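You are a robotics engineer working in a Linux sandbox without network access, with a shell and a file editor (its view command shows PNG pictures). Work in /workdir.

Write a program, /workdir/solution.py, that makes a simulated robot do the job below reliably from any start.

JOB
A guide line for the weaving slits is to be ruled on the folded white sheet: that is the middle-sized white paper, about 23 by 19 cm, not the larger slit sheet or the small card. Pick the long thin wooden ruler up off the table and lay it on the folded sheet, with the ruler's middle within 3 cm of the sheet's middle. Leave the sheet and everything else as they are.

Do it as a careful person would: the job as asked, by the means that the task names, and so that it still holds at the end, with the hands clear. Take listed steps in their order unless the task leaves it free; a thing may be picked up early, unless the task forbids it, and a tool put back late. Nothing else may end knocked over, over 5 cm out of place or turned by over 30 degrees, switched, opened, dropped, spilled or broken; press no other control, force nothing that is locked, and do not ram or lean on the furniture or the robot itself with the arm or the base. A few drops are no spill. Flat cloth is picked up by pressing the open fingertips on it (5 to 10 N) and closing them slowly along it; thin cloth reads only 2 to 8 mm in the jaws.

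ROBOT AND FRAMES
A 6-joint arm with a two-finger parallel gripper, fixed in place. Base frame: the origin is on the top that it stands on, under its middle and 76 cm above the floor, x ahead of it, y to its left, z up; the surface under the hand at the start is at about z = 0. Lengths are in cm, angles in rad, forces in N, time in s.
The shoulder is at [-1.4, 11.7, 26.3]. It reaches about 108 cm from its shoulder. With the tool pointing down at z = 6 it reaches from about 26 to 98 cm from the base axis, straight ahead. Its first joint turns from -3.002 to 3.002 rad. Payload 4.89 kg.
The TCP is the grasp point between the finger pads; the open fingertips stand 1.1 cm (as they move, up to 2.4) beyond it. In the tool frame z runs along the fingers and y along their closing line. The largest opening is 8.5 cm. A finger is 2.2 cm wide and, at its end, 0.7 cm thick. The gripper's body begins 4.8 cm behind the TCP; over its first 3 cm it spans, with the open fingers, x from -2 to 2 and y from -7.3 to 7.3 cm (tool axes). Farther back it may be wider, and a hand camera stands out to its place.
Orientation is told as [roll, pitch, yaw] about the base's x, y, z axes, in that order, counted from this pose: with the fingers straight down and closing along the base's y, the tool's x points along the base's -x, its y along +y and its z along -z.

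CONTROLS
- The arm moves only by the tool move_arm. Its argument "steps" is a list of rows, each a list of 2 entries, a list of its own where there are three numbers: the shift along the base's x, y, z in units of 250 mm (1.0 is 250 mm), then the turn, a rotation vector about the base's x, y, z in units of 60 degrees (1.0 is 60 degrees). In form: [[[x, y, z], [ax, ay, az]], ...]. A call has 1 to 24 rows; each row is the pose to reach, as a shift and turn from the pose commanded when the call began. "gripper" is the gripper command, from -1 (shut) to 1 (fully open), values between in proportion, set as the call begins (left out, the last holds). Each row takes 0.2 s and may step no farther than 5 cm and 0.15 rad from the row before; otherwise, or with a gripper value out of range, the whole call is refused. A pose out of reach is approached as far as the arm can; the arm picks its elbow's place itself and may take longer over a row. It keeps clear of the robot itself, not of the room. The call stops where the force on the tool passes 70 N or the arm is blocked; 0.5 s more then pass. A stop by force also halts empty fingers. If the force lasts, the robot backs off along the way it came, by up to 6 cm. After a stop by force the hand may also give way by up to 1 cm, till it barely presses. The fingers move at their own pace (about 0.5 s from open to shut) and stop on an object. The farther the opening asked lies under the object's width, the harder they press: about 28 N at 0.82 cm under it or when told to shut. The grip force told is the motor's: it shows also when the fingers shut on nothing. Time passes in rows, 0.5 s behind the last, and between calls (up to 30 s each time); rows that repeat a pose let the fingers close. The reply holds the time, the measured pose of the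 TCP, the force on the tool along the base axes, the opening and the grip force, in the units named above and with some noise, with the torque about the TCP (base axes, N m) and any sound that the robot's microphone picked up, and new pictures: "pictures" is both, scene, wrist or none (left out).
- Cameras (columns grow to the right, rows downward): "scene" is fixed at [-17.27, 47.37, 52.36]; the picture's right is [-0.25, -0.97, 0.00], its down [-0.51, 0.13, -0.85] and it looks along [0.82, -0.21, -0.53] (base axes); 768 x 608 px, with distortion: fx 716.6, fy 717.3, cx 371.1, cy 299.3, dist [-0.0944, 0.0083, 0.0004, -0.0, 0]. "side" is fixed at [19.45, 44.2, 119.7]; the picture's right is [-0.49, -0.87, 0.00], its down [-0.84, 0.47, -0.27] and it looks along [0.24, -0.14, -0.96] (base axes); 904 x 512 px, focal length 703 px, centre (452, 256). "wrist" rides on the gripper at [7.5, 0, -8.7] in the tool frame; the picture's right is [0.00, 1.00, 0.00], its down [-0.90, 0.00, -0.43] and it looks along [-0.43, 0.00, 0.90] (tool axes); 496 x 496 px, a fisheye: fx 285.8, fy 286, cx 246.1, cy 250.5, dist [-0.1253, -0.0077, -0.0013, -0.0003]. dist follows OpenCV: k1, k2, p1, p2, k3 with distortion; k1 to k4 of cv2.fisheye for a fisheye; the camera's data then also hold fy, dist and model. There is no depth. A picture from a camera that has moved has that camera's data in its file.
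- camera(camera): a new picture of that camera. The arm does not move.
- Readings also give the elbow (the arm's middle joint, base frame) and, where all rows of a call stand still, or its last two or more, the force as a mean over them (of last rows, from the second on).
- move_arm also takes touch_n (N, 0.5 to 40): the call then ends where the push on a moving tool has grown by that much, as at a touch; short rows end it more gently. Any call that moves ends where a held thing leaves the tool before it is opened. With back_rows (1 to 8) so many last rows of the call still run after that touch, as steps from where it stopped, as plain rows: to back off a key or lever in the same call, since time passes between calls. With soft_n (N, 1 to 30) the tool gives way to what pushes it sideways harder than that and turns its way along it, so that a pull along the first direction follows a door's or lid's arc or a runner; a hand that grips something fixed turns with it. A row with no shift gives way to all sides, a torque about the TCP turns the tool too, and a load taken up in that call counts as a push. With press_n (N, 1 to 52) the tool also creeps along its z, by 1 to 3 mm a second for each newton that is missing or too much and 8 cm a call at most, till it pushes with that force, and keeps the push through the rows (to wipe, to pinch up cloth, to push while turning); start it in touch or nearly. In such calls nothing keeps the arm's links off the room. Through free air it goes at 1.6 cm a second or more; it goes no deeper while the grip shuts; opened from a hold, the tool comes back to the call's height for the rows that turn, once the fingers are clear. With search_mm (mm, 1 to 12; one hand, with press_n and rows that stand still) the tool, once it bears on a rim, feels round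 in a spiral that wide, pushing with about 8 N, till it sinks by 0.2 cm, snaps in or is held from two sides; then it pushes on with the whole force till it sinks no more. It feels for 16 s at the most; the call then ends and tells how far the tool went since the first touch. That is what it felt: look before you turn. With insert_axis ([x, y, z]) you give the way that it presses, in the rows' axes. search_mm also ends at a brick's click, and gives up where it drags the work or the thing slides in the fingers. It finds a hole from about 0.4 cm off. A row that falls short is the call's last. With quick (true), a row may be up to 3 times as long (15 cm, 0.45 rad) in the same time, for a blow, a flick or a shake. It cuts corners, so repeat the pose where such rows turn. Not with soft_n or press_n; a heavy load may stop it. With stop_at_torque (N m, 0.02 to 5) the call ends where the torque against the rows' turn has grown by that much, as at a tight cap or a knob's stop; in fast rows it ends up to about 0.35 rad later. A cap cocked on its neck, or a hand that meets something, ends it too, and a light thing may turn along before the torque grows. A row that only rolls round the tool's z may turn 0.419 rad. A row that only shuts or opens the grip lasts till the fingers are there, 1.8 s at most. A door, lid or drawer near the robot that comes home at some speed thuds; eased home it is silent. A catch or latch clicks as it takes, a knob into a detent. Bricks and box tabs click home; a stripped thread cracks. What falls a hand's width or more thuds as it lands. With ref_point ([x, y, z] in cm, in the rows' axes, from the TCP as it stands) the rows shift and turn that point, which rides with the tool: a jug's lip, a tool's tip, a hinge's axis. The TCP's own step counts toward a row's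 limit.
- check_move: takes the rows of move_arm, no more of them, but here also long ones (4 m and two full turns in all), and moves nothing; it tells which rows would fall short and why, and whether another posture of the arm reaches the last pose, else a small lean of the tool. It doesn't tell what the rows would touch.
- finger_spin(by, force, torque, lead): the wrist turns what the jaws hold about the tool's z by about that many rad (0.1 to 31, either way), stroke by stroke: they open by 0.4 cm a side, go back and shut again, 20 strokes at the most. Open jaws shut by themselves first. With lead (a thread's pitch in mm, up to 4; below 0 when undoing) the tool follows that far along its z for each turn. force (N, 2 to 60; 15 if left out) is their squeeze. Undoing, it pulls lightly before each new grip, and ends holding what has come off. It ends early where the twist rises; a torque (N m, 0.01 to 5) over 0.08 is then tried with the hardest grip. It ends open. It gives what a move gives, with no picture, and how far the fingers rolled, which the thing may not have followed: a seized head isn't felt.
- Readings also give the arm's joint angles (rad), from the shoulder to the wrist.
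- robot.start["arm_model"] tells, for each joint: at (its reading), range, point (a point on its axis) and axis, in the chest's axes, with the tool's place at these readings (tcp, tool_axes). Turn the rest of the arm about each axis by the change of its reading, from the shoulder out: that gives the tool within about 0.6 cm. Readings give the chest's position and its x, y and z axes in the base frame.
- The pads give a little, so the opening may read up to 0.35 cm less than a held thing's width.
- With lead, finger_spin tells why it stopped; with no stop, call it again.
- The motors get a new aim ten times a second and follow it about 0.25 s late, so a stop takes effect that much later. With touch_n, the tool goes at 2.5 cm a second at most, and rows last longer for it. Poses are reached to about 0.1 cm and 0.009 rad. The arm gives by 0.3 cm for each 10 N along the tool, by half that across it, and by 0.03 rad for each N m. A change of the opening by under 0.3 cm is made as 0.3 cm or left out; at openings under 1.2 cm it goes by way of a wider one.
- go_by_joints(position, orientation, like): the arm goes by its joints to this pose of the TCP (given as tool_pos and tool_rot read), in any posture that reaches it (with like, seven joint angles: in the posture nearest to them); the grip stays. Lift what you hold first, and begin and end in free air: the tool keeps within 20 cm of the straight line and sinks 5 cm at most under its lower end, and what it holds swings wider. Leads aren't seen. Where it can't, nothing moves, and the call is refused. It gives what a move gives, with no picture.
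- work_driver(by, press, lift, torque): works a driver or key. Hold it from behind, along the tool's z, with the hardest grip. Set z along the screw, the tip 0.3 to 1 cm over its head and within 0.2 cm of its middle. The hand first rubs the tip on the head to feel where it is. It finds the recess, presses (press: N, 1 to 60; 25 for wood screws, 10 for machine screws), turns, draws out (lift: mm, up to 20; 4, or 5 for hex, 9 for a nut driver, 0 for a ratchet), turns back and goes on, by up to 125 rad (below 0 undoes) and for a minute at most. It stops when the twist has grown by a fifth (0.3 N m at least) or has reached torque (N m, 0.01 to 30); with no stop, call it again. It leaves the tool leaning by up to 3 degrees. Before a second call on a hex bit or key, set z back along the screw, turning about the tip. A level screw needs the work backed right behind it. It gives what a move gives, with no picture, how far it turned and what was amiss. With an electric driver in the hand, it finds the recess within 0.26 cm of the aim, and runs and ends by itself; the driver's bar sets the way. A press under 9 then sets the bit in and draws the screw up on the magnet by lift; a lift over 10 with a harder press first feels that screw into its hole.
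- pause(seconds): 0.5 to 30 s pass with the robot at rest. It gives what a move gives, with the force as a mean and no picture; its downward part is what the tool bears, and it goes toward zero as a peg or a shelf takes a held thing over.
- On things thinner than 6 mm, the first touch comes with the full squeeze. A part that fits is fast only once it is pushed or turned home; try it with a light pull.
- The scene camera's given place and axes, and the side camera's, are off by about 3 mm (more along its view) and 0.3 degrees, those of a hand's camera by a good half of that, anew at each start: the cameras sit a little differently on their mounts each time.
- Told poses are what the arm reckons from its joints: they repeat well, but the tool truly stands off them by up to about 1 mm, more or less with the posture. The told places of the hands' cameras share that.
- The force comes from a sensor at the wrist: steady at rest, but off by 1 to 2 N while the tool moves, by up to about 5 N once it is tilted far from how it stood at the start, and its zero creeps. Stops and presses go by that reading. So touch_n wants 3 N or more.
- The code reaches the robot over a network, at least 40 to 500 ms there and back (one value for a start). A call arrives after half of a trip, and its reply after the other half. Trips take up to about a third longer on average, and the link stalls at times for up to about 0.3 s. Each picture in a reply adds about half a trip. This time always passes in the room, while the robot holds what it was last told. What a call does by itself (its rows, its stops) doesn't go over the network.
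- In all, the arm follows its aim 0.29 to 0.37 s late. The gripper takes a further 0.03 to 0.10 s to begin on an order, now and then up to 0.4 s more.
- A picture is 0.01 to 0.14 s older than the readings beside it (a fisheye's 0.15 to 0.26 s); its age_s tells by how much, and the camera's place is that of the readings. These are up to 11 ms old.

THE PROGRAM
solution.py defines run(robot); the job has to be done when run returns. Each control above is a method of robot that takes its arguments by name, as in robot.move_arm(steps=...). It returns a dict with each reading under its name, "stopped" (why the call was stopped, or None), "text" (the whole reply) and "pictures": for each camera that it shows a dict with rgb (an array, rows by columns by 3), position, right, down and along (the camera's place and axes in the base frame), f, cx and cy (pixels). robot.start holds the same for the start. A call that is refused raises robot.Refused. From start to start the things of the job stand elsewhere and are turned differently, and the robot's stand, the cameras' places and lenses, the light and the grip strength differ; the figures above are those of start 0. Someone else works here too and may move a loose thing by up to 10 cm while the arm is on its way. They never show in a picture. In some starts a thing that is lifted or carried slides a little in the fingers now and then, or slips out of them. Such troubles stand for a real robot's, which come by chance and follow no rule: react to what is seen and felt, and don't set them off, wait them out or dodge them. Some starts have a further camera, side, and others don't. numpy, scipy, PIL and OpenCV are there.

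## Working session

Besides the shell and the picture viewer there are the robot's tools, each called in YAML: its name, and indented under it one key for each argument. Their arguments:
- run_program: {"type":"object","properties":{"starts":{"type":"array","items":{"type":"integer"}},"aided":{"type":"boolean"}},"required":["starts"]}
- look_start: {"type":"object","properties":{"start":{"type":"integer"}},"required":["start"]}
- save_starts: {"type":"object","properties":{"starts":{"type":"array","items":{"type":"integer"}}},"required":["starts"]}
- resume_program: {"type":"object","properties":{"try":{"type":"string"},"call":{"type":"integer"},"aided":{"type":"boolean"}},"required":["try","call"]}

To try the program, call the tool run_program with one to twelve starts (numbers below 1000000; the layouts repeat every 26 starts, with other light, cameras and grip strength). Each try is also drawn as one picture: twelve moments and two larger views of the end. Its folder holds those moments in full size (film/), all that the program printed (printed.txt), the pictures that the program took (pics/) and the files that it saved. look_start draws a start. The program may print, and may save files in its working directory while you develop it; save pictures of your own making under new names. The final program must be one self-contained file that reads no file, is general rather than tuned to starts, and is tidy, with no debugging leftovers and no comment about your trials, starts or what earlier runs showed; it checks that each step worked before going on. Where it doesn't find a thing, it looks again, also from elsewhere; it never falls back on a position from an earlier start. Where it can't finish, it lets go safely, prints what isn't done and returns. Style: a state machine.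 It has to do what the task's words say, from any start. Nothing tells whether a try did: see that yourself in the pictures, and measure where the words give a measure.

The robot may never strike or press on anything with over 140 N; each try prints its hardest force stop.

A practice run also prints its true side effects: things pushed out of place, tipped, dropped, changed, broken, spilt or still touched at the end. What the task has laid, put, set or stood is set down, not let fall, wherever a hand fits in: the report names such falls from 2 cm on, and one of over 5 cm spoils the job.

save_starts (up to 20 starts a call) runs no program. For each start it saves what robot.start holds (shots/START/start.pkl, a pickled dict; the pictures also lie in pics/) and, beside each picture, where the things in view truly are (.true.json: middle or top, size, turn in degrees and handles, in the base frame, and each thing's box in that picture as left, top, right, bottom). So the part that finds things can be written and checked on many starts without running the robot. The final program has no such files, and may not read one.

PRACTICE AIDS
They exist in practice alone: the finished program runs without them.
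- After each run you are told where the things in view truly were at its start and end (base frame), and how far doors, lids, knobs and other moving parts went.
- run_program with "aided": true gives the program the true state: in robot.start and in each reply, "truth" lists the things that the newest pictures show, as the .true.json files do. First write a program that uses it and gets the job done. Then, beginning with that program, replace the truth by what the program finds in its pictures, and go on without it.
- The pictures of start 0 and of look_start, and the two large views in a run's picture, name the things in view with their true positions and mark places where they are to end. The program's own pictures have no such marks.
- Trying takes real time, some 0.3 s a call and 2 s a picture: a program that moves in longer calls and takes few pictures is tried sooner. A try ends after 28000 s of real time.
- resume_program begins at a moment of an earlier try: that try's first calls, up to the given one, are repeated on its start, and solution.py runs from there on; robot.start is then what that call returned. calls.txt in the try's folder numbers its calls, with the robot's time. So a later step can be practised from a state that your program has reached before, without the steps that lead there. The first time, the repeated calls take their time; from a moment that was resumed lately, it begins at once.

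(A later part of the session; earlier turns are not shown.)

View /workdir/runs/016_start124/film.png

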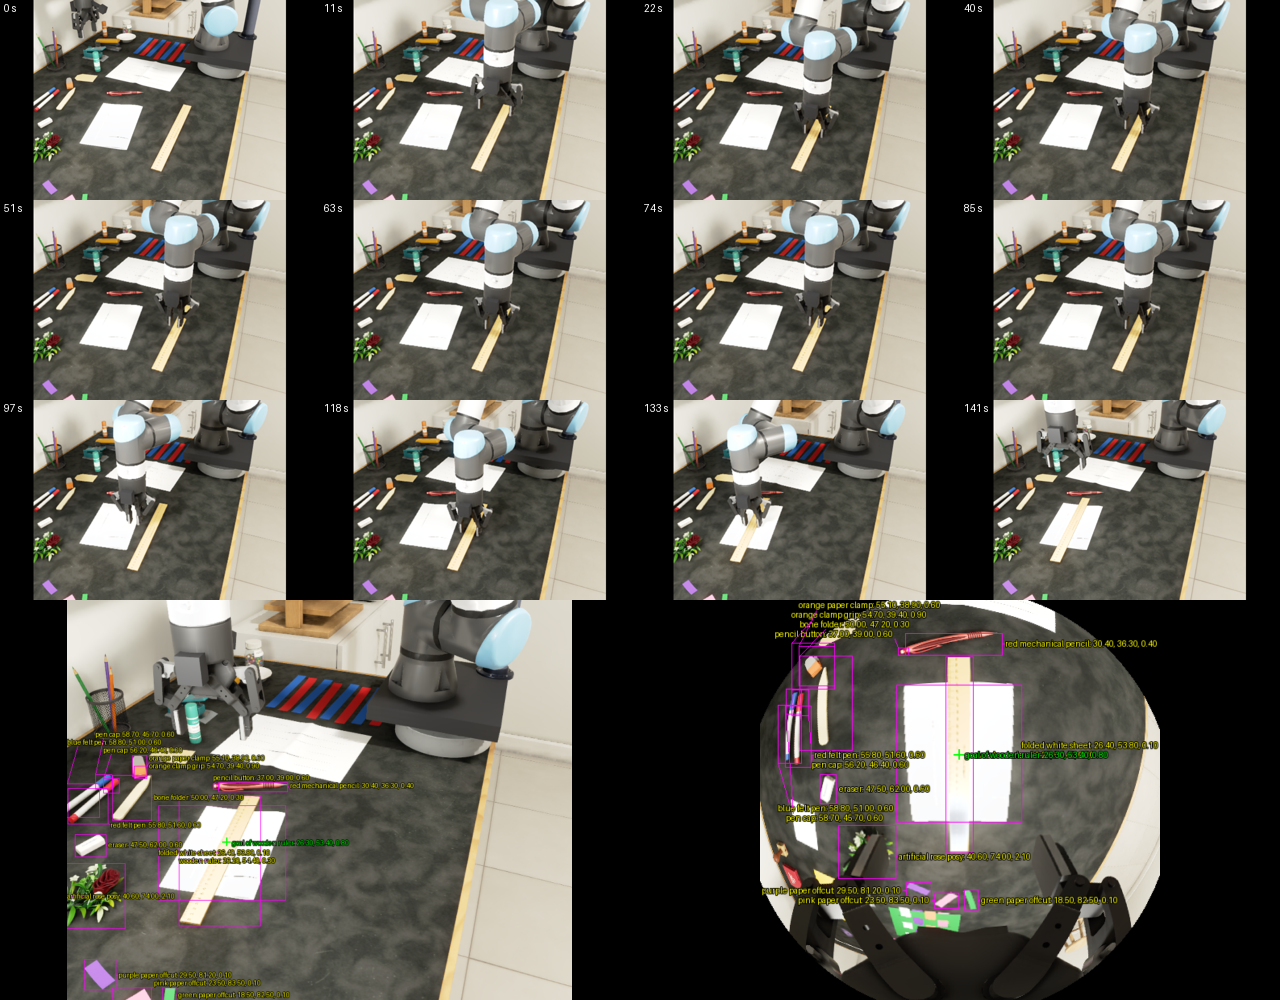

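View /workdir/pics/ends.png

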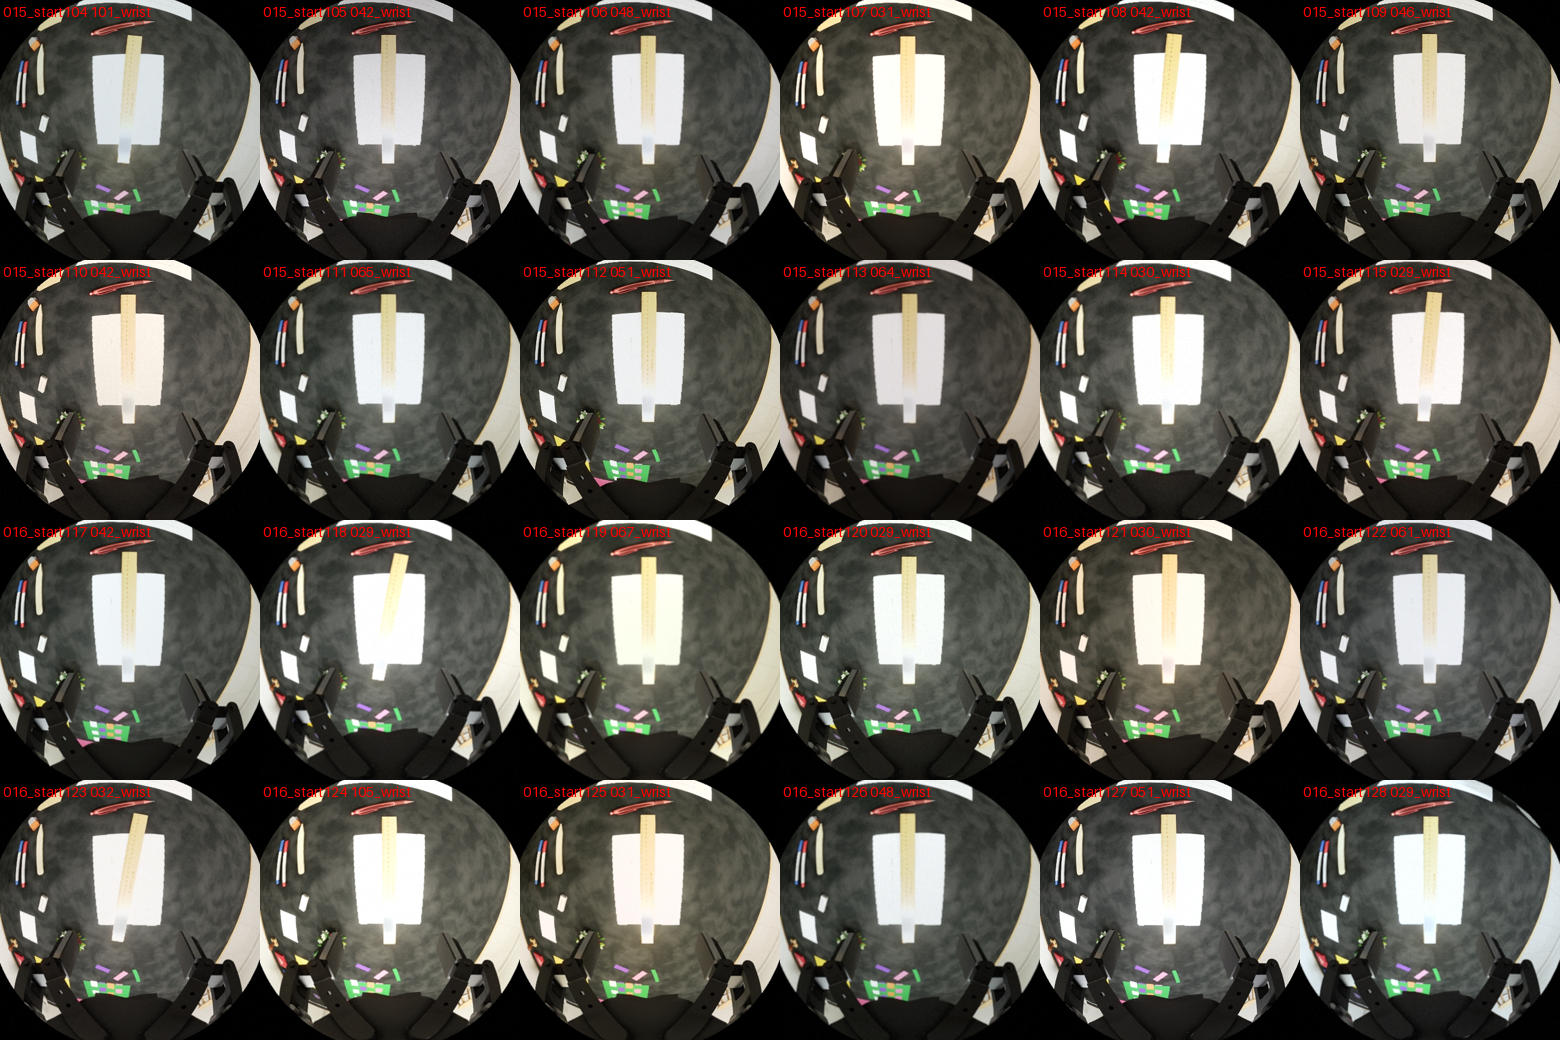

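```bash
cd /workdir && cmp solution.py final.py && cat > solution.py <<'EOF'
import numpy as np
def run(robot):
    def show(tag, r):
        t = [x for x in r.get('truth', []) if x['name'] == 'wooden ruler']
        print(tag, r['time_s'], r['tool_pos'], r['ft_force'], r['grip_width'], r['gripper_force'], t and t[0]['centre'], (r.get('stopped') or '')[:60])
    show('held', robot.start)
    r = robot.move_arm(steps=[[[0, 0, -0.03 * k / 25], [0, 0, 0]] for k in range(1, 16)], touch_n=4)
    show('table', r)
    for i in range(14):
        r = robot.move_arm(steps=[[[0, 0, 0.3 / 25], [0, 0, 0]]], pictures='wrist')
        show('up', r)
        if r['grip_width'] < 2.5: break
EOF
```

```text
(no output)
```

resume_program:
  try: "016_start124"
  call: 11
  aided: true

```text
start 124: the program ran to its end; ended at 30 s after 3 calls; force stops 0; side effects: none; picture: runs/017_start124/film.png
truly, at the start (base frame, cm): wooden ruler middle [6.6, 50.5, 0.2], turned -90.0 degrees; folded white sheet middle [26.4, 53.8, 0.2], its own corners [[31.7, 65.1, 0.0], [35.7, 44.7, 0.0], [35.6, 44.6, 0.1], [31.3, 65.2, 0.1]], 52% lying open; glue stick cap middle [51.0, 24.0, 7.6], turned -90.0 degrees; teal glue stick middle [51.0, 24.0, 3.6], turned -90.0 degrees; teal glue stick knob middle [51.0, 24.0, 0.7], turned to -0.0 degrees (shut 0.0, open 540.0); gift tag middle [52.5, 31.5, 0.1], its own corners [[47.6, 33.4, 0.0], [48.6, 28.0, 0.0], [55.6, 29.2, 0.0], [54.7, 34.7, 0.0]], 100% lying open; orange colouring pencil middle [68.1, 28.8, 9.0], turned 165.0 degrees; punch lever middle [58.7, 13.0, 4.7], turned to -0.0 degrees (shut 0.0, open 13.0); orange clamp grip middle [54.7, 39.4, 0.9], turned to -0.0 degrees (shut 0.0, open 32.0); orange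 paper clamp middle [55.1, 38.9, 0.6], turned -140.0 degrees; purple colouring pencil middle [72.1, 25.2, 9.0], turned -70.0 degrees; hole punch middle [59.2, 13.0, 2.2], turned -90.0 degrees; green colouring pencil middle [72.9, 30.3, 9.0], turned 50.0 degrees; pen pot middle [71.0, 28.0, 4.9], turned -90.0 degrees; pencil button middle [37.0, 39.0, 0.6], slid to -0.0 (shut 0.0, open 0.2); pen cap middle [56.2, 46.4, 0.6], turned -92.0 degrees
truly, at the end (base frame, cm): wooden ruler middle [6.6, 50.5, 0.2], turned -90.0 degrees; folded white sheet middle [26.4, 53.8, 0.2], its own corners [[31.7, 65.1, 0.0], [35.7, 44.7, 0.0], [35.6, 44.6, 0.1], [31.3, 65.2, 0.1]], 52% lying open; red mechanical pencil middle [30.4, 36.3, 0.4], turned 114.0 degrees; pencil button middle [37.0, 39.0, 0.6], slid to -0.0 (shut 0.0, open 0.2); green paper offcut middle [18.5, 82.5, 0.1], its own corners [[16.5, 85.4, 0.1], [19.5, 79.1, 0.2], [20.6, 79.6, 0.2], [17.6, 85.9, 0.1]], 100% lying open; pink paper offcut middle [23.5, 83.5, 0.1], its own corners [[24.1, 86.3, 0.1], [21.3, 81.6, 0.1], [23.0, 80.6, 0.1], [25.7, 85.4, 0.1]], 100% lying open; purple paper offcut middle [29.5, 81.2, 0.1], its own corners [[27.1, 81.1, 0.1], [31.3, 79.6, 0.2], [31.9, 81.3, 0.2], [27.7, 82.8, 0.1]], 100% lying open; artificial rose posy middle [40.6, 74.0, 2.1], turned -90.0 degrees; slit weaving sheet middle [30.0, 17.5, 0.1], its own corners [[15.5, 28.4, 0.0], [14.9, 7.4, 0.0], [44.5, 6.6, 0.0], [45.1, 27.6, 0.0]], 100% lying open; eraser middle [47.5, 62.0, 0.6], turned -110.0 degrees; bone folder middle [50.0, 47.2, 0.3], turned -78.0 degrees
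truly, parts that move: teal glue stick knob turns from 0 (shut) to 540 (open) degrees: -0 at the start, -0 to -0 on the way, -0 at the end; punch lever turns from 0 (shut) to 13 (open) degrees: -0 at the start, -0 to -0 on the way, -0 at the end; orange clamp grip turns from 0 (shut) to 32 (open) degrees: -0 at the start, -0 to -0 on the way, -0 at the end; pencil button slides from 0 (shut) to 2 (open) mm: -0 at the start, -0 to -0 on the way, -0 at the end
held 25.1 [6.53, 50.69, 2.38] [-1.0, -0.5, 0.4] 3.0 19.4 [6.6, 50.5, 0.2] 
table 27.4 [6.53, 50.7, 2.37] [-1.0, -0.4, 0.0] 3.0 19.5 [6.6, 50.5, 0.2] stopped in row 8: the force on the tool changed by as much a
up 28.5 [6.52, 50.7, 2.66] [-1.2, -0.7, -0.6] 3.0 19.7 [6.6, 50.5, 0.5] 
up 29.9 [6.54, 50.71, 2.94] [-1.1, -0.7, -0.5] 2.0 0.1 [6.6, 50.5, 0.2] stopped in row 1: the held thing left the tool; the commande
```

```bash
cd /workdir && cp final.py solution.py && cmp solution.py runs/016_start124/solution.py && echo same; wc -l solution.py; cat solution.py
```

```text
same
717 solution.py
"""Lay the wooden ruler on the middle of the folded white sheet.

Both things are flat rectangles of known size. They are found by matching their
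outlines in pictures that are redrawn as seen from straight above: all cameras
suggest places, and the wrist camera confirms and measures them from close by.
The ruler is pinched by its long edges, carried low and set down by touch.

Lengths are in cm, angles in rad and forces in N, all in the base frame.
"""

from dataclasses import dataclass
from enum import Enum, auto
from itertools import product
from typing import Callable

import cv2
import numpy as np
from scipy.spatial.transform import Rotation

# Arm and hand
MAX_ROWS = 24
ROW_SHIFT_UNIT = 25.0
ROW_TURN_UNIT = np.pi / 3
ROW_TURN = 0.12
TOOL_DOWN = np.diag([-1.0, 1.0, -1.0])
FULL_OPENING = 8.5
REACH = (28.0, 89.0)        # from the first joint's axis, with the tool pointing down
SEARCH_REACH = 45.0         # keeps a raised hand away from lamps and shelves
WRIST_TURN_LIMIT = 2.4      # of the hand's heading against the arm's
TOUCH_FORCE = 4.0

# Heights of the TCP
SEARCH_HEIGHT = 28.0
HIGH_LOOK = 22.0
LOW_LOOK = 10.0             # keeps the wrist under things that overhang the desk
APPROACH_HEIGHT = 4.0
CARRY_LIFT = 3.5            # of the ruler above where it lay; low, in case it slips

# Openings of the jaws
APPROACH_OPENING = 4.5
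GRIP_OPENING = 2.0
RELEASE_OPENING = 3.7
HELD_OPENING = (2.5, 3.4)

# Judging what is seen
GUESS_SCORE = 0.43          # worth a closer look
FOUND_SCORE = 0.58          # taken for the thing, in a close look
SURE_SCORE = 0.68           # taken for the thing, from afar
NEARBY = 14.0               # how far a thing is looked for round its last place
SEARCH_RADIUS = 65.0
GOAL_TOLERANCE = 2.2        # between the middles of ruler and sheet
PLAN_TOLERANCE = 1.4        # between where the ruler lies and where it was to lie
WANTED_CLEARANCE = 2.0      # between the ruler and other things
MAX_GRASPS = 12
MAX_STEPS = 80


def ramp(value, zero, one):
    """0 at `zero`, 1 at `one`, straight in between and level beyond."""
    return np.clip((value - zero) / (one - zero), 0.0, 1.0)


def heading(angle):
    return np.array([np.cos(angle), np.sin(angle)])


def line_turn(angle):
    """The smallest turn that does to a line what `angle` does."""
    return (angle + np.pi / 2) % np.pi - np.pi / 2


# ---------------------------------------------------------------- the things

def looks_like_wood(rgb):
    """Pale wood, also where glare bleaches it to white."""
    red, green, blue = np.moveaxis(rgb + 1.0, -1, 0)
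    return (ramp(red, 80, 125) * ramp(green / red, 0.62, 0.75) * ramp(green / red, 1.25, 1.12)
            * ramp(blue / red, 0.25, 0.38) * ramp(blue / red, 1.3, 1.15))


def looks_like_paper(rgb):
    darkest, lightest = rgb.min(axis=-1), rgb.max(axis=-1) + 1.0
    return ramp(darkest, 95, 140) * ramp(darkest / lightest, 0.68, 0.8)


@dataclass(frozen=True)
class Shape:
    name: str
    length: float
    width: float
    height: float
    colour: Callable


RULER = Shape("ruler", 31.0, 3.0, 0.4, looks_like_wood)
SHEET = Shape("folded sheet", 21.0, 15.0, 0.3, looks_like_paper)


@dataclass(frozen=True)
class Placed:
    """A shape at a place on the table, with the direction of its long side."""
    shape: Shape
    xy: np.ndarray
    angle: float
    score: float = 1.0

    def local(self, points):
        """Coordinates of points along and across the shape."""
        offset = points - self.xy
        return offset @ heading(self.angle), offset @ heading(self.angle + np.pi / 2)

    def distance(self, points):
        """Distance of points from the shape; zero inside it."""
        along, across = self.local(points)
        return np.hypot(np.maximum(np.abs(along) - self.shape.length / 2, 0.0),
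                        np.maximum(np.abs(across) - self.shape.width / 2, 0.0))

    def agrees(self, other, shift, turn):
        return (np.linalg.norm(self.xy - other.xy) <= shift
                and abs(line_turn(self.angle - other.angle)) <= turn)


# ---------------------------------------------------------------- seeing

class View:
    """A picture that can be read at points of the room."""

    FISHEYE_LIMIT = 1.15

    def __init__(self, picture):
        self.camera = picture
        self.rgb = cv2.GaussianBlur(np.asarray(picture["rgb"], np.float32), (0, 0), 0.7)
        self.usable = np.ones(self.rgb.shape[:2], np.uint8)

    def project(self, points):
        """Columns and rows of points, and whether the lens takes them in."""
        camera = self.camera
        offset = points - np.asarray(camera["position"])
        x, y, z = (offset @ np.asarray(camera[axis]) for axis in ("right", "down", "along"))
        k = np.zeros(5)
        given = camera.get("dist")
        if given is not None:
            k[:len(given)] = given
        if camera.get("model") == "fisheye":
            radius = np.hypot(x, y) + 1e-9
            angle = np.arctan2(radius, z)
            taken_in = angle < self.FISHEYE_LIMIT
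            angle = np.minimum(angle, 1.3)
            scale = angle * np.polyval([k[3], k[2], k[1], k[0], 1.0], angle ** 2) / radius
            x, y = x * scale, y * scale
        else:
            depth = np.maximum(z, 1e-3)
            x, y = np.clip(x / depth, -2, 2), np.clip(y / depth, -2, 2)
            r2 = x * x + y * y
            taken_in = (z > 1.0) & (r2 < 1.7)
            scale = np.polyval([k[4], k[1], k[0], 1.0], r2)
            x, y = (x * scale + 2 * k[2] * x * y + k[3] * (r2 + 2 * x * x),
                    y * scale + 2 * k[3] * x * y + k[2] * (r2 + 2 * y * y))
        return (camera["cx"] + camera["f"] * x,
                camera["cy"] + camera.get("fy", camera["f"]) * y, taken_in)

    def hide(self, points):
        """Leave out the part of the picture that a convex body covers."""
        columns, rows, _ = self.project(points)
        hull = cv2.convexHull(np.column_stack([columns, rows]).round().astype(np.int32))
        cv2.fillConvexPoly(self.usable, hull, 0)
        cv2.polylines(self.usable, [hull], True, 0, thickness=7)

    def from_above(self, centre, radius, cell, height):
        """Places, colours and visibility of a level grid; columns run along x, rows along y."""
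        steps = cell * np.arange(-int(radius / cell), int(radius / cell) + 1)
        x, y = np.meshgrid(centre[0] + steps, centre[1] + steps)
        columns, rows, taken_in = self.project(np.dstack([x, y, np.full_like(x, height)]))
        columns, rows = columns.astype(np.float32), rows.astype(np.float32)
        rgb = cv2.remap(self.rgb, columns, rows, cv2.INTER_LINEAR, borderMode=cv2.BORDER_REPLICATE)
        seen = (cv2.remap(self.usable, columns, rows, cv2.INTER_NEAREST) > 0) & taken_in
        return np.dstack([x, y]), rgb, seen

    def covered_points(self, centre, radius):
        """Points where anything but the bare dark table shows."""
        places, rgb, seen = self.from_above(centre, radius, 0.25, 0.4)
        if not seen.any():
            return np.empty((0, 2))
        lightest, darkest = rgb.max(axis=-1), rgb.min(axis=-1)
        table = np.percentile(lightest[seen], 25)
        covered = seen & ((lightest > max(150.0, 1.8 * table)) | (lightest - darkest > 45))
        covered = cv2.morphologyEx(covered.astype(np.uint8), cv2.MORPH_OPEN, np.ones((2, 2)))
        return places[covered > 0]


def outline_scores(layers, shape, cell):
    """How well the shape fits at each cell (0 to 1), lying along the grid's rows.

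    A side counts in full where the shape's colour borders on something darker.
    It counts in part where it borders on something less yellow (paper). One of
    the long sides may instead lie flush against wood (the desk's edging). What
    is out of sight counts for little.
    """
    gap = int(np.ceil(0.29 / cell))
    length, width = round(shape.length / cell / 2), round(shape.width / cell / 2)

    def at(values, dx, dy):
        return np.roll(values, (-dy, -dx), axis=(0, 1))

    def average(values, seen, half_x, half_y):
        size = (2 * half_x + 1, 2 * half_y + 1)
        return (cv2.blur(values * seen, size) + 0.02) / (cv2.blur(seen, size) + 0.05)

    def side(dx, dy, may_be_flush=False):
        light, yellow, fits, seen = (at(layer, -dx * gap, -dy * gap) for layer in layers)
        out_light, out_yellow, out_fits, out_seen = (at(layer, dx * gap, dy * gap)
                                                     for layer in layers)
        faint = ramp(yellow - out_yellow, 0.03, 0.1)
        if may_be_flush:
            faint = np.maximum(faint, out_fits * ramp(out_yellow, 0.08, 0.16))
        edge = fits * np.maximum(ramp(light - out_light, 0.2, 0.6), 0.65 * faint)
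        mean = average(edge, seen * out_seen, abs(dy) * (length - gap), abs(dx) * (width - gap))
        return at(mean, dx * length, dy * width)

    left, right = side(0, 1), side(0, -1)
    sides = [side(1, 0), side(-1, 0), np.maximum(left, right),
             np.where(left > right, side(0, -1, True), side(0, 1, True))]
    inside = average(layers[2], layers[3], length - gap, width - gap)
    return inside * (0.6 * np.mean(sides, axis=0) + 0.4 * np.min(sides, axis=0))


def match(view, shape, centre, radius, cell, angles):
    """The places within `radius` of `centre`, each with its best score and that score's angle."""
    margin = np.hypot(shape.length, shape.width) / 2 + 1.5
    places, rgb, seen = view.from_above(centre, radius + margin, cell, shape.height)
    light = rgb[..., :2].mean(axis=-1) + 10.0
    yellow = (light - 10.0 - rgb[..., 2]) / light
    layers = np.dstack([np.log(light), yellow, shape.colour(rgb), seen]).astype(np.float32)
    size, middle = seen.shape, (len(seen) - 1) / 2
    best, best_angle = np.zeros(size), np.zeros(size)
    for angle in angles:
        turn = cv2.getRotationMatrix2D((middle, middle), np.degrees(angle), 1.0)
        scores = outline_scores(cv2.split(cv2.warpAffine(layers, turn, size)), shape, cell)
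        scores = cv2.GaussianBlur(scores, (0, 0), 0.12 / cell)
        scores = cv2.warpAffine(scores, turn, size, flags=cv2.INTER_LINEAR | cv2.WARP_INVERSE_MAP)
        best_angle[scores > best] = angle
        best = np.maximum(best, scores)
    best[np.linalg.norm(places - centre, axis=-1) > radius] = 0.0
    return places, best, best_angle


def suggest(views, shape, centre, radius, count):
    """The likeliest places of the shape, best first, by all views together."""
    angles = np.radians(np.arange(0, 180, 3))
    matches = [match(view, shape, centre, radius, 0.5, angles) for view in views]
    places = matches[0][0]
    scores = np.array([scores for _, scores, _ in matches])
    support = sum(cv2.dilate(own, np.ones((5, 5))) ** 2 for own in scores) + scores.max(axis=0)
    found = []
    for _ in range(count):
        cell = np.unravel_index(support.argmax(), support.shape)
        _, own_scores, own_angles = max(matches, key=lambda own: own[1][cell])
        found.append(Placed(shape, places[cell], own_angles[cell], own_scores[cell]))
        support[np.linalg.norm(places - places[cell], axis=-1) < 12.0] = 0.0
    return found


def refine(view, rough):
    """The exact place, close to a rough one, where the shape fits a view best."""
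    angles = rough.angle + np.radians(np.arange(-4.0, 4.1, 0.5))
    places, scores, best_angles = match(view, rough.shape, rough.xy, 1.2, 0.1, angles)
    top = scores >= 0.99 * scores.max()
    xy, angle = places[top].mean(axis=0), best_angles[top].mean()
    # Glare spreads bright edges outward, so the fit is judged on a coarser grid.
    return Placed(rough.shape, xy, angle, match(view, rough.shape, xy, 0.4, 0.25, [angle])[1].max())


def measure(view, shape, near):
    """The exact place of the shape that fits a view best, anywhere round `near`."""
    return refine(view, suggest([view], shape, near, NEARBY, 1)[0])


# ---------------------------------------------------------------- moving

class Obstructed(Exception):
    """The arm was stopped by something in its way, and has gone back."""


class Arm:
    """Moves the downward-pointing hand and keeps the newest readings."""

    def __init__(self, robot):
        self.robot = robot
        self.reading = robot.start
        self.cameras = list(robot.start["pictures"])
        self.pivot = np.array(robot.start["arm_model"]["point"][0][:2], float)
        self.take_aim_from_reading()

    def take_aim_from_reading(self):
        self.aim = self.position
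        self.aim_turn = Rotation.from_euler("xyz", self.reading["tool_rot"])
        joints, yaw = self.reading["joint angles"], self.reading["tool_rot"][2]
        self.yaw = yaw + 2 * np.pi * round((joints[0] - joints[-1] - yaw) / (2 * np.pi))

    @property
    def position(self):
        return np.array(self.reading["tool_pos"], float)

    @property
    def holding(self):
        return (HELD_OPENING[0] <= self.reading["grip_width"] <= HELD_OPENING[1]
                and self.reading["gripper_force"] > 5.0)

    def polar(self, xy):
        x, y = xy - self.pivot
        return np.hypot(x, y), np.arctan2(y, x)

    def within_reach(self, xy):
        """The reachable point nearest to `xy`."""
        radius, bearing = self.polar(xy)
        return self.pivot + np.clip(radius, *REACH) * heading(bearing)

    def yaw_along(self, angle, xy):
        """The yaw that lines the hand up with `angle` and has its camera looking outward."""
        bearing = self.polar(xy)[1]
        return bearing + line_turn(angle - bearing)

    def nearest_yaw_along(self, angle, xy):
        """The yaw that lines the hand up with `angle` by the least turn that the wrist allows."""
        yaw = self.yaw + line_turn(angle - self.yaw)
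        return yaw if abs(yaw - self.polar(xy)[1]) < WRIST_TURN_LIMIT else self.yaw_along(angle, xy)

    def follow(self, poses, **options):
        """Go through (position, yaw) poses; False if the way was cut short."""
        for first in range(0, len(poses), MAX_ROWS):
            part = poses[first:first + MAX_ROWS]
            turns = [Rotation.from_euler("z", yaw) for _, yaw in part]
            steps = [[((position - self.aim) / ROW_SHIFT_UNIT).tolist(),
                      ((turn * self.aim_turn.inv()).as_rotvec() / ROW_TURN_UNIT).tolist()]
                     for (position, _), turn in zip(part, turns)]
            self.reading = self.robot.move_arm(steps=steps, **options)
            (self.aim, self.yaw), self.aim_turn = part[-1], turns[-1]
            if self.reading["stopped"] or np.linalg.norm(self.position - self.aim) > 1.0:
                self.take_aim_from_reading()
                return False
        return True

    def way_to(self, xy, z, yaw, step):
        """Poses that lead round the base to a pose; the last is repeated to come to rest."""
        start, end = (np.array([*self.polar(place), height, angle]) for place, height, angle
                      in ((self.aim[:2], self.aim[2], self.yaw), (xy, z, yaw)))
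< truncated lines 350-385 >
...w_of(camera, self.robot.camera(camera=camera)["pictures"][camera])

    def look_with_all(self):
        return [self.look(camera) for camera in self.cameras]

    def view_of(self, camera, picture):
        """A present picture as a view; the wrist's leaves out the hand and what it holds."""
        view = View(picture)
        if camera == "wrist":
            axes = Rotation.from_euler("xyz", self.reading["tool_rot"]).as_matrix() @ TOOL_DOWN
            for box in self.hand_boxes():
                points = np.array(list(product(*(np.linspace(*span, 7) for span in box))))
                view.hide(self.position + points @ axes.T)
        return view

    def hand_boxes(self):
        """The (x, y, z) spans, in the tool frame, of the palm, the fingers and a held ruler."""
        half = self.reading["grip_width"] / 2
        tip = 2.45 - 1.35 * (2 * half / FULL_OPENING) ** 2
        boxes = [((-2.0, 1.4), (-1.6, 1.6), (-8.0, -4.9))]
        for side in (1, -1):
            pad = side * half
            boxes += [((-1.1, 1.1), (pad, pad + side * 0.9), (tip - 4.0, tip)),
                      ((-1.5, 1.5), (pad + side * 0.5, pad + side * 1.6), (tip - 5.0, tip - 2.0)),
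                      ((-2.0, 2.0), (pad, pad + side * 3.2), (-7.0, tip - 4.3)),
                      ((-2.0, 2.0), (side * 1.2, side * 7.3), (-7.0, -4.4))]
        if self.holding:
            boxes.append(((-20.0, 20.0), (-1.6, 1.6), (tip - 0.4, tip)))
        return boxes


# ---------------------------------------------------------------- the job

class State(Enum):
    FIND_SHEET = auto()
    FIND_RULER = auto()
    APPROACH = auto()
    GRASP = auto()
    CARRY = auto()
    LAY = auto()
    RECOVER = auto()
    CHECK = auto()
    GIVE_UP = auto()
    DONE = auto()


class Job:
    """The state machine: each state's method does its step and names the next state."""

    def __init__(self, robot):
        self.robot = robot
        self.arm = Arm(robot)
        pictures = robot.start["pictures"]
        self.first_views = [self.arm.view_of(*item) for item in pictures.items()]
        eye, gaze = (np.asarray(pictures["scene"][key]) for key in ("position", "along"))
        self.work_area = self.arm.within_reach((eye - gaze * eye[2] / gaze[2])[:2])
        self.sheet = self.ruler = None      # where they were last seen
        self.doubted = None                 # a place of the ruler that the closest look denied
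        self.view = None                    # the newest close look
        self.clutter = np.empty((0, 2))     # points of other things round the sheet
        self.goal = None                    # where the ruler is to lie
        self.grip_offset = 0.0              # of the ruler's middle from the TCP, along the yaw
        self.grip_place = self.grip_yaw = None
        self.grasps = 0
        self.trouble = "it took too many steps"

    def run(self):
        steps = {State.FIND_SHEET: self.find_sheet, State.FIND_RULER: self.find_ruler,
                 State.APPROACH: self.approach, State.GRASP: self.grasp,
                 State.CARRY: self.carry, State.LAY: self.lay,
                 State.RECOVER: self.recover, State.CHECK: self.check}
        state = State.FIND_SHEET
        for _ in range(MAX_STEPS):
            try:
                state = steps[state]()
            except (Obstructed, self.robot.Refused) as error:
                state = self.fail(f"the arm could not move on ({error})")
            if state in (State.DONE, State.GIVE_UP):
                break
        if state is not State.DONE:
            self.give_up()

    def fail(self, trouble):
        self.trouble = trouble
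        return State.GIVE_UP

    # States

    def find_sheet(self):
        if not self.locate_sheet():
            return self.fail("the folded sheet was not found")
        return State.FIND_RULER

    def find_ruler(self):
        self.ruler = self.locate(RULER, LOW_LOOK, self.ruler)
        if self.ruler is None:
            return self.fail("the ruler was not found")
        return State.APPROACH

    def approach(self):
        """Bring the jaws just above the ruler and see that it still lies between them."""
        arm, ruler = self.arm, self.ruler
        self.clutter = self.clutter[ruler.distance(self.clutter) > 1.5]
        grip = self.choose_grip()
        if grip is None:
            return self.fail("the ruler is out of reach")
        yaw = arm.nearest_yaw_along(ruler.angle, grip)
        arm.set_opening(APPROACH_OPENING)
        if not (arm.travel(grip, LOW_LOOK, yaw) and arm.go_to_height(APPROACH_HEIGHT)):
            return self.fail("the ruler is out of reach")
        # A place that was doubted and then seen again from higher up is beyond doubt.
        seen_twice = self.doubted is not None and self.doubted.agrees(ruler, 0.4, 0.03)
        if not (self.ruler_between_jaws() or seen_twice):
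            print("The ruler may have been moved: looking again.")
            self.doubted = ruler
            return State.FIND_RULER
        self.doubted = None
        self.grip_offset = (ruler.xy - grip) @ heading(yaw)
        return State.GRASP

    def grasp(self):
        """Feel for the table, pinch the ruler's edges just above it, and lift."""
        arm = self.arm
        self.grasps += 1
        if self.grasps > MAX_GRASPS:
            return self.fail("the ruler could not be held and placed")
        if not arm.feel_down(lowest=1.2):
            return State.RECOVER
        # The fingertips reach farther out as they close, so leave them that room.
        arm.go_to_height(arm.position[2] + 0.22)
        arm.set_opening(GRIP_OPENING)
        if not arm.holding:
            return State.RECOVER
        self.grip_place, self.grip_yaw = arm.position, arm.yaw
        arm.go_to_height(self.grip_place[2] + CARRY_LIFT, step=1.0)
        return State.CARRY if arm.holding else State.RECOVER

    def carry(self):
        """Take the ruler over the sheet, and follow the sheet if it has been moved."""
        arm = self.arm
        goal = self.goal = self.choose_goal()
        yaw = arm.nearest_yaw_along(goal.angle, goal.xy)
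        arrived = arm.travel(goal.xy - self.grip_offset * heading(yaw), arm.aim[2], yaw, step=2.5)
        if not arm.holding:
            return State.RECOVER
        if not arrived:
            return self.fail("the sheet is out of reach")
        seen = measure(arm.look(), SHEET, self.sheet.xy)
        if seen.score >= GUESS_SCORE and seen.agrees(self.sheet, 1.0, 0.1):
            return State.LAY
        seen = suggest(arm.look_with_all(), SHEET, self.sheet.xy, NEARBY, 1)[0]
        if seen.score < GUESS_SCORE or seen.agrees(self.sheet, 1.0, 0.1):
            return State.LAY
        print("The sheet is not where it was: following it.")
        self.sheet = seen
        return State.CARRY

    def lay(self):
        if self.set_down():
            return State.CHECK
        if self.arm.holding:
            return self.fail("nothing was felt under the ruler")
        return State.RECOVER

    def recover(self):
        """Start over after the jaws have missed or lost the ruler."""
        print("The ruler is not in the jaws: looking for it again.")
        self.ruler = self.ruler_under_hand()
        self.arm.go_to_height(self.arm.aim[2] + 0.2)
        self.arm.set_opening(APPROACH_OPENING)
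        return State.FIND_RULER

    def check(self):
        """Measure from above, with the hand clear, where the ruler lies on the sheet."""
        laid = self.ruler_under_hand()
        if not self.locate_sheet():
            return self.fail("the folded sheet was not found again")
        self.ruler = measure(self.view, RULER, laid.xy)
        if not self.convincing(self.ruler):
            self.ruler = self.locate(RULER, LOW_LOOK, laid)
            if self.ruler is None:
                return self.fail("the ruler was not found again")
        miss = np.linalg.norm(self.ruler.xy - self.sheet.xy)
        if miss > GOAL_TOLERANCE or not self.ruler.agrees(self.goal, PLAN_TOLERANCE, 0.15):
            print(f"The ruler lies askew or off the middle (by {miss:.1f} cm): laying it anew.")
            return State.FIND_RULER
        print(f"Done: the ruler lies on the folded sheet, {miss:.1f} cm from its middle.")
        return State.DONE

    def give_up(self):
        """Put a held ruler back where it lay, draw the hand back and tell what is not done."""
        arm = self.arm
        try:
            if arm.holding:
                arm.go_to_height(self.grip_place[2] + CARRY_LIFT, step=1.0)
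                arm.travel(self.grip_place[:2], arm.aim[2], self.grip_yaw, step=2.5)
                self.set_down()
            arm.go_to_height(max(arm.aim[2], LOW_LOOK))
        except (Obstructed, self.robot.Refused) as error:
            print(f"The hand could not be drawn back ({error}).")
        print(f"Not done: the ruler is not known to lie on the sheet's middle; {self.trouble}.")

    # Finding

    def locate_sheet(self):
        """Find the sheet and note what else lies round it."""
        self.sheet = self.locate(SHEET, HIGH_LOOK, self.sheet)
        if self.sheet is None:
            return False
        points = self.view.covered_points(self.sheet.xy, 30.0)
        self.clutter = points[self.sheet.distance(points) > 1.2]
        return True

    def locate(self, shape, height, last_place):
        """A thing's place as measured from `height` straight above it, or None."""
        for guess in self.guesses(shape, last_place):
            for _ in range(4):
                seen = self.look_at(guess, height)
                if seen.agrees(guess, 2.0, 0.15):
                    if self.convincing(seen):
                        return seen
                    break
                if seen.score < GUESS_SCORE:
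                    break
                guess = seen
        return None

    def guesses(self, shape, last_place):
        """Places worth a close look: the last known one, then what all cameras suggest."""
        if last_place is not None:
            yield last_place
        for views in self.overviews():
            for guess in suggest(views, shape, self.work_area, SEARCH_RADIUS, 2):
                radius = self.arm.polar(guess.xy)[0]
                if guess.score < GUESS_SCORE or not REACH[0] - 8 < radius < REACH[1] + 12:
                    continue
                if guess.score >= SURE_SCORE or self.confirmed_from_afar(guess):
                    yield guess

    def confirmed_from_afar(self, guess):
        """Check a doubtful place without going there, since it may be among tall things."""
        self.stand_back(self.arm.polar(guess.xy)[1])
        seen = measure(self.arm.look(), guess.shape, guess.xy)
        return self.convincing(seen) and seen.agrees(guess, 2.5, 0.15)

    def overviews(self):
        """Views of all cameras: with the arm where it is, then with the arm elsewhere."""
        if self.grasps == 0:
            yield self.first_views
        yield self.arm.look_with_all()
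        for swing in (0.0, 0.6, -0.6):
            self.stand_back(self.arm.polar(self.work_area)[1] + swing)
            yield self.arm.look_with_all()

    def stand_back(self, bearing):
        """Hold the hand high and near the base, with its camera looking out along `bearing`."""
        self.clear_table()
        self.arm.travel(self.arm.pivot + SEARCH_REACH * heading(bearing), SEARCH_HEIGHT, bearing)

    def look_at(self, guess, height):
        """Look down on a place and measure what is most like the thing there."""
        arm = self.arm
        self.clear_table()
        above = arm.within_reach(guess.xy)
        arm.travel(above, height, arm.yaw_along(guess.angle, above))
        self.view = arm.look()
        return measure(self.view, guess.shape, guess.xy)

    def clear_table(self):
        """Rise straight up from the table and spread the fingers out of the camera's way."""
        arm = self.arm
        if arm.aim[2] < LOW_LOOK - 0.5:
            arm.go_to_height(LOW_LOOK)
        if arm.reading["grip_width"] < FULL_OPENING - 0.5:
            arm.set_opening(FULL_OPENING)

    def convincing(self, seen):
        """Whether a close look shows the thing; on white paper the ruler stands out less."""
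        on_paper = seen.shape is RULER and self.sheet.distance(seen.xy) < 1.5
        return seen.score >= (GUESS_SCORE if on_paper else FOUND_SCORE)

    def ruler_between_jaws(self):
        """Whether the ruler, seen from just above, still lies where it was measured."""
        view, ruler = self.arm.look(), self.ruler
        here, anywhere = refine(view, ruler), measure(view, RULER, ruler.xy)
        lined_up = abs(ruler.local(here.xy)[1]) < 0.4 and here.agrees(ruler, 2.0, 0.05)
        return lined_up and here.score >= max(0.3, 0.88 * anywhere.score)

    def ruler_under_hand(self):
        arm = self.arm
        return Placed(RULER, arm.aim[:2] + self.grip_offset * heading(arm.yaw), arm.yaw)

    # Planning

    def choose_grip(self):
        """The reachable point nearest the ruler's middle with free table for both fingers."""
        ruler = self.ruler
        along, across = ruler.local(self.view.covered_points(ruler.xy, RULER.length / 2))
        beside = along[np.abs(np.abs(across) - 2.7) < 0.7]
        choices = []
        for offset in np.arange(-10.0, 10.1, 0.5):
            point = ruler.xy + offset * heading(ruler.angle)
            if np.allclose(self.arm.within_reach(point), point):
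                crowding = np.count_nonzero(np.abs(beside - offset) < 1.6)
                choices.append((abs(offset) + 6.0 * ramp(crowding, 0, 10), point))
        return min(choices, key=lambda choice: choice[0])[1] if choices else None

    def choose_goal(self):
        """Where to lay the ruler: along the sheet's middle, but clear of other things."""
        sheet = self.sheet
        clutter = self.clutter[sheet.distance(self.clutter) > 0.5]
        choices = []
        for turn, shift in product(np.radians(np.arange(-90, 90, 5)), (0.0, 0.4, -0.4, 0.8, -0.8)):
            angle = sheet.angle + turn
            goal = Placed(RULER, sheet.xy + shift * heading(angle), angle)
            clearance = goal.distance(clutter).min(initial=WANTED_CLEARANCE)
            cost = 2.0 * abs(turn) + 0.4 * abs(shift) + (WANTED_CLEARANCE - clearance) ** 2
            choices.append((cost, goal))
        return min(choices, key=lambda choice: choice[0])[1]

    # Handling

    def set_down(self):
        """Lower the ruler until it rests, let go and rise; False if it fell or finds no rest."""
        arm, level = self.arm, self.grip_place[2]
        if not (arm.go_to_height(level + 1.0, step=1.0) and arm.feel_down(lowest=level - 1.0)):
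            return False
        # Ease off first, or the opening fingers would drag the paper.
        arm.go_to_height(arm.position[2] + 0.2)
        arm.set_opening(RELEASE_OPENING)
        arm.go_to_height(arm.aim[2] + 2.0, step=0.7)
        return True


def run(robot):
    Job(robot).run()
```

```bash
cd /workdir && sed -n 345,390p solution.py; ls runs | tail -32; for d in $(ls -d runs/*start1[0-2][0-9]); do echo "$d slips=$(grep -c 'not in the jaws' $d/printed.txt) moved=$(grep -c 'may have been moved' $d/printed.txt) :: $(grep -E 'Done|Not done' $d/printed.txt)"; done; head -40 runs/016_start124/calls.txt
```

```text
        start, end = (np.array([*self.polar(place), height, angle]) for place, height, angle
                      in ((self.aim[:2], self.aim[2], self.yaw), (xy, z, yaw)))
        change = end - start
        length = np.linalg.norm(change[:3] * [1.0, max(start[0], end[0]), 1.0])
        count = int(max(length / step, abs(change[3]) / ROW_TURN)) + 1
        shares = [*np.linspace(0.0, 1.0, count + 1)[1:], 1.0]
        return [(np.append(self.pivot + radius * heading(bearing), height), angle)
                for radius, bearing, height, angle in (start + share * change for share in shares)]

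    def travel(self, xy, z, yaw, step=4.0):
        """Go to a pose; False if it is out of reach or the ruler is lost on the way."""
        was_holding, came_from = self.holding, (self.aim[:2], self.aim[2], self.yaw)
        for _ in range(2):
            arrived = self.follow(self.way_to(xy, z, yaw, step))
            stop = self.reading["stopped"]
            if stop and "left the tool" not in stop:
                self.follow(self.way_to(*came_from, step))
                raise Obstructed(stop)
            if was_holding and not self.holding:
                return False
            if arrived:
                return True
        return False

    def go_to_height(self, z, step=2.5):
        return self.travel(self.aim[:2], z, self.yaw, step)

    def feel_down(self, lowest):
        """Sink slowly until something is touched; False if nothing is, down to `lowest`."""
        heights = np.linspace(self.aim[2], lowest, int(abs(self.aim[2] - lowest) / 0.12) + 2)[1:]
        poses = [(np.append(self.aim[:2], z), self.yaw) for z in heights]
        return not self.follow(poses, touch_n=TOUCH_FORCE)

    def set_opening(self, opening):
        self.follow([(self.aim, self.yaw)] * 3, gripper=2 * opening / FULL_OPENING - 1)

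    def look(self, camera="wrist"):
        return self.view_of(camera, self.robot.camera(camera=camera)["pictures"][camera])

    def look_with_all(self):
        return [self.look(camera) for camera in self.cameras]

    def view_of(self, camera, picture):
        """A present picture as a view; the wrist's leaves out the hand and what it holds."""
        view = View(picture)
        if camera == "wrist":
012_start17
012_start24
013_start11
013_start16
013_start17
013_start24
014_start10
015_start104
015_start105
015_start106
015_start107
015_start108
015_start109
015_start110
015_start111
015_start112
015_start113
015_start114
015_start115
016_start117
016_start118
016_start119
016_start120
016_start121
016_start122
016_start123
016_start124
016_start125
016_start126
016_start127
016_start128
017_start124
runs/015_start104 slips=3 moved=1 :: Done: the ruler lies on the folded sheet, 0.5 cm from its middle.
runs/015_start105 slips=0 moved=1 :: Done: the ruler lies on the folded sheet, 0.6 cm from its middle.
runs/015_start106 slips=1 moved=0 :: Done: the ruler lies on the folded sheet, 0.8 cm from its middle.
runs/015_start107 slips=0 moved=0 :: Done: the ruler lies on the folded sheet, 0.7 cm from its middle.
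runs/015_start108 slips=0 moved=1 :: Done: the ruler lies on the folded sheet, 0.6 cm from its middle.
runs/015_start109 slips=1 moved=0 :: Done: the ruler lies on the folded sheet, 0.4 cm from its middle.
runs/015_start110 slips=0 moved=1 :: Done: the ruler lies on the folded sheet, 0.4 cm from its middle.
runs/015_start111 slips=1 moved=1 :: Done: the ruler lies on the folded sheet, 0.6 cm from its middle.
runs/015_start112 slips=1 moved=0 :: Done: the ruler lies on the folded sheet, 0.1 cm from its middle.
runs/015_start113 slips=1 moved=1 :: Done: the ruler lies on the folded sheet, 0.4 cm from its middle.
runs/015_start114 slips=0 moved=0 :: Done: the ruler lies on the folded sheet, 0.8 cm from its middle.
runs/015_start115 slips=0 moved=0 :: Done: the ruler lies on the folded sheet, 0.1 cm from its middle.
runs/016_start117 slips=0 moved=1 :: Done: the ruler lies on the folded sheet, 0.2 cm from its middle.
runs/016_start118 slips=0 moved=0 :: Done: the ruler lies on the folded sheet, 0.3 cm from its middle.
runs/016_start119 slips=2 moved=0 :: Done: the ruler lies on the folded sheet, 0.9 cm from its middle.
runs/016_start120 slips=0 moved=0 :: Done: the ruler lies on the folded sheet, 0.9 cm from its middle.
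runs/016_start121 slips=0 moved=0 :: Done: the ruler lies on the folded sheet, 0.4 cm from its middle.
runs/016_start122 slips=1 moved=1 :: Done: the ruler lies on the folded sheet, 0.5 cm from its middle.
runs/016_start123 slips=0 moved=0 :: Done: the ruler lies on the folded sheet, 0.3 cm from its middle.
runs/016_start124 slips=4 moved=0 :: Done: the ruler lies on the folded sheet, 0.9 cm from its middle.
runs/016_start125 slips=0 moved=0 :: Done: the ruler lies on the folded sheet, 0.5 cm from its middle.
runs/016_start126 slips=1 moved=0 :: Done: the ruler lies on the folded sheet, 0.4 cm from its middle.
runs/016_start127 slips=1 moved=0 :: Done: the ruler lies on the folded sheet, 0.4 cm from its middle.
runs/016_start128 slips=0 moved=0 :: Done: the ruler lies on the folded sheet, 0.7 cm from its middle.
runs/017_start124 slips=0 moved=0 :: 
1 6.0 s move_arm
2 6.2 s camera
3 11.1 s move_arm
4 11.3 s camera
5 13.5 s move_arm
6 14.8 s move_arm
7 16.5 s move_arm
8 16.7 s camera
9 22.2 s move_arm
10 23.5 s move_arm
11 25.1 s move_arm
12 26.6 s move_arm
13 27.9 s move_arm
14 29.6 s move_arm
15 31.0 s move_arm
16 32.9 s move_arm
17 34.1 s move_arm
18 34.4 s camera
19 36.6 s move_arm
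20 37.8 s move_arm
21 39.5 s move_arm
22 39.7 s camera
23 44.9 s move_arm
24 46.2 s move_arm
25 47.9 s move_arm
26 49.9 s move_arm
27 51.2 s move_arm
28 52.8 s move_arm
29 54.3 s move_arm
30 56.0 s move_arm
31 57.2 s move_arm
32 57.4 s camera
33 59.7 s move_arm
34 61.0 s move_arm
35 62.6 s move_arm
36 62.8 s camera
37 67.8 s move_arm
38 69.0 s move_arm
39 70.7 s move_arm
40 72.6 s move_arm
```

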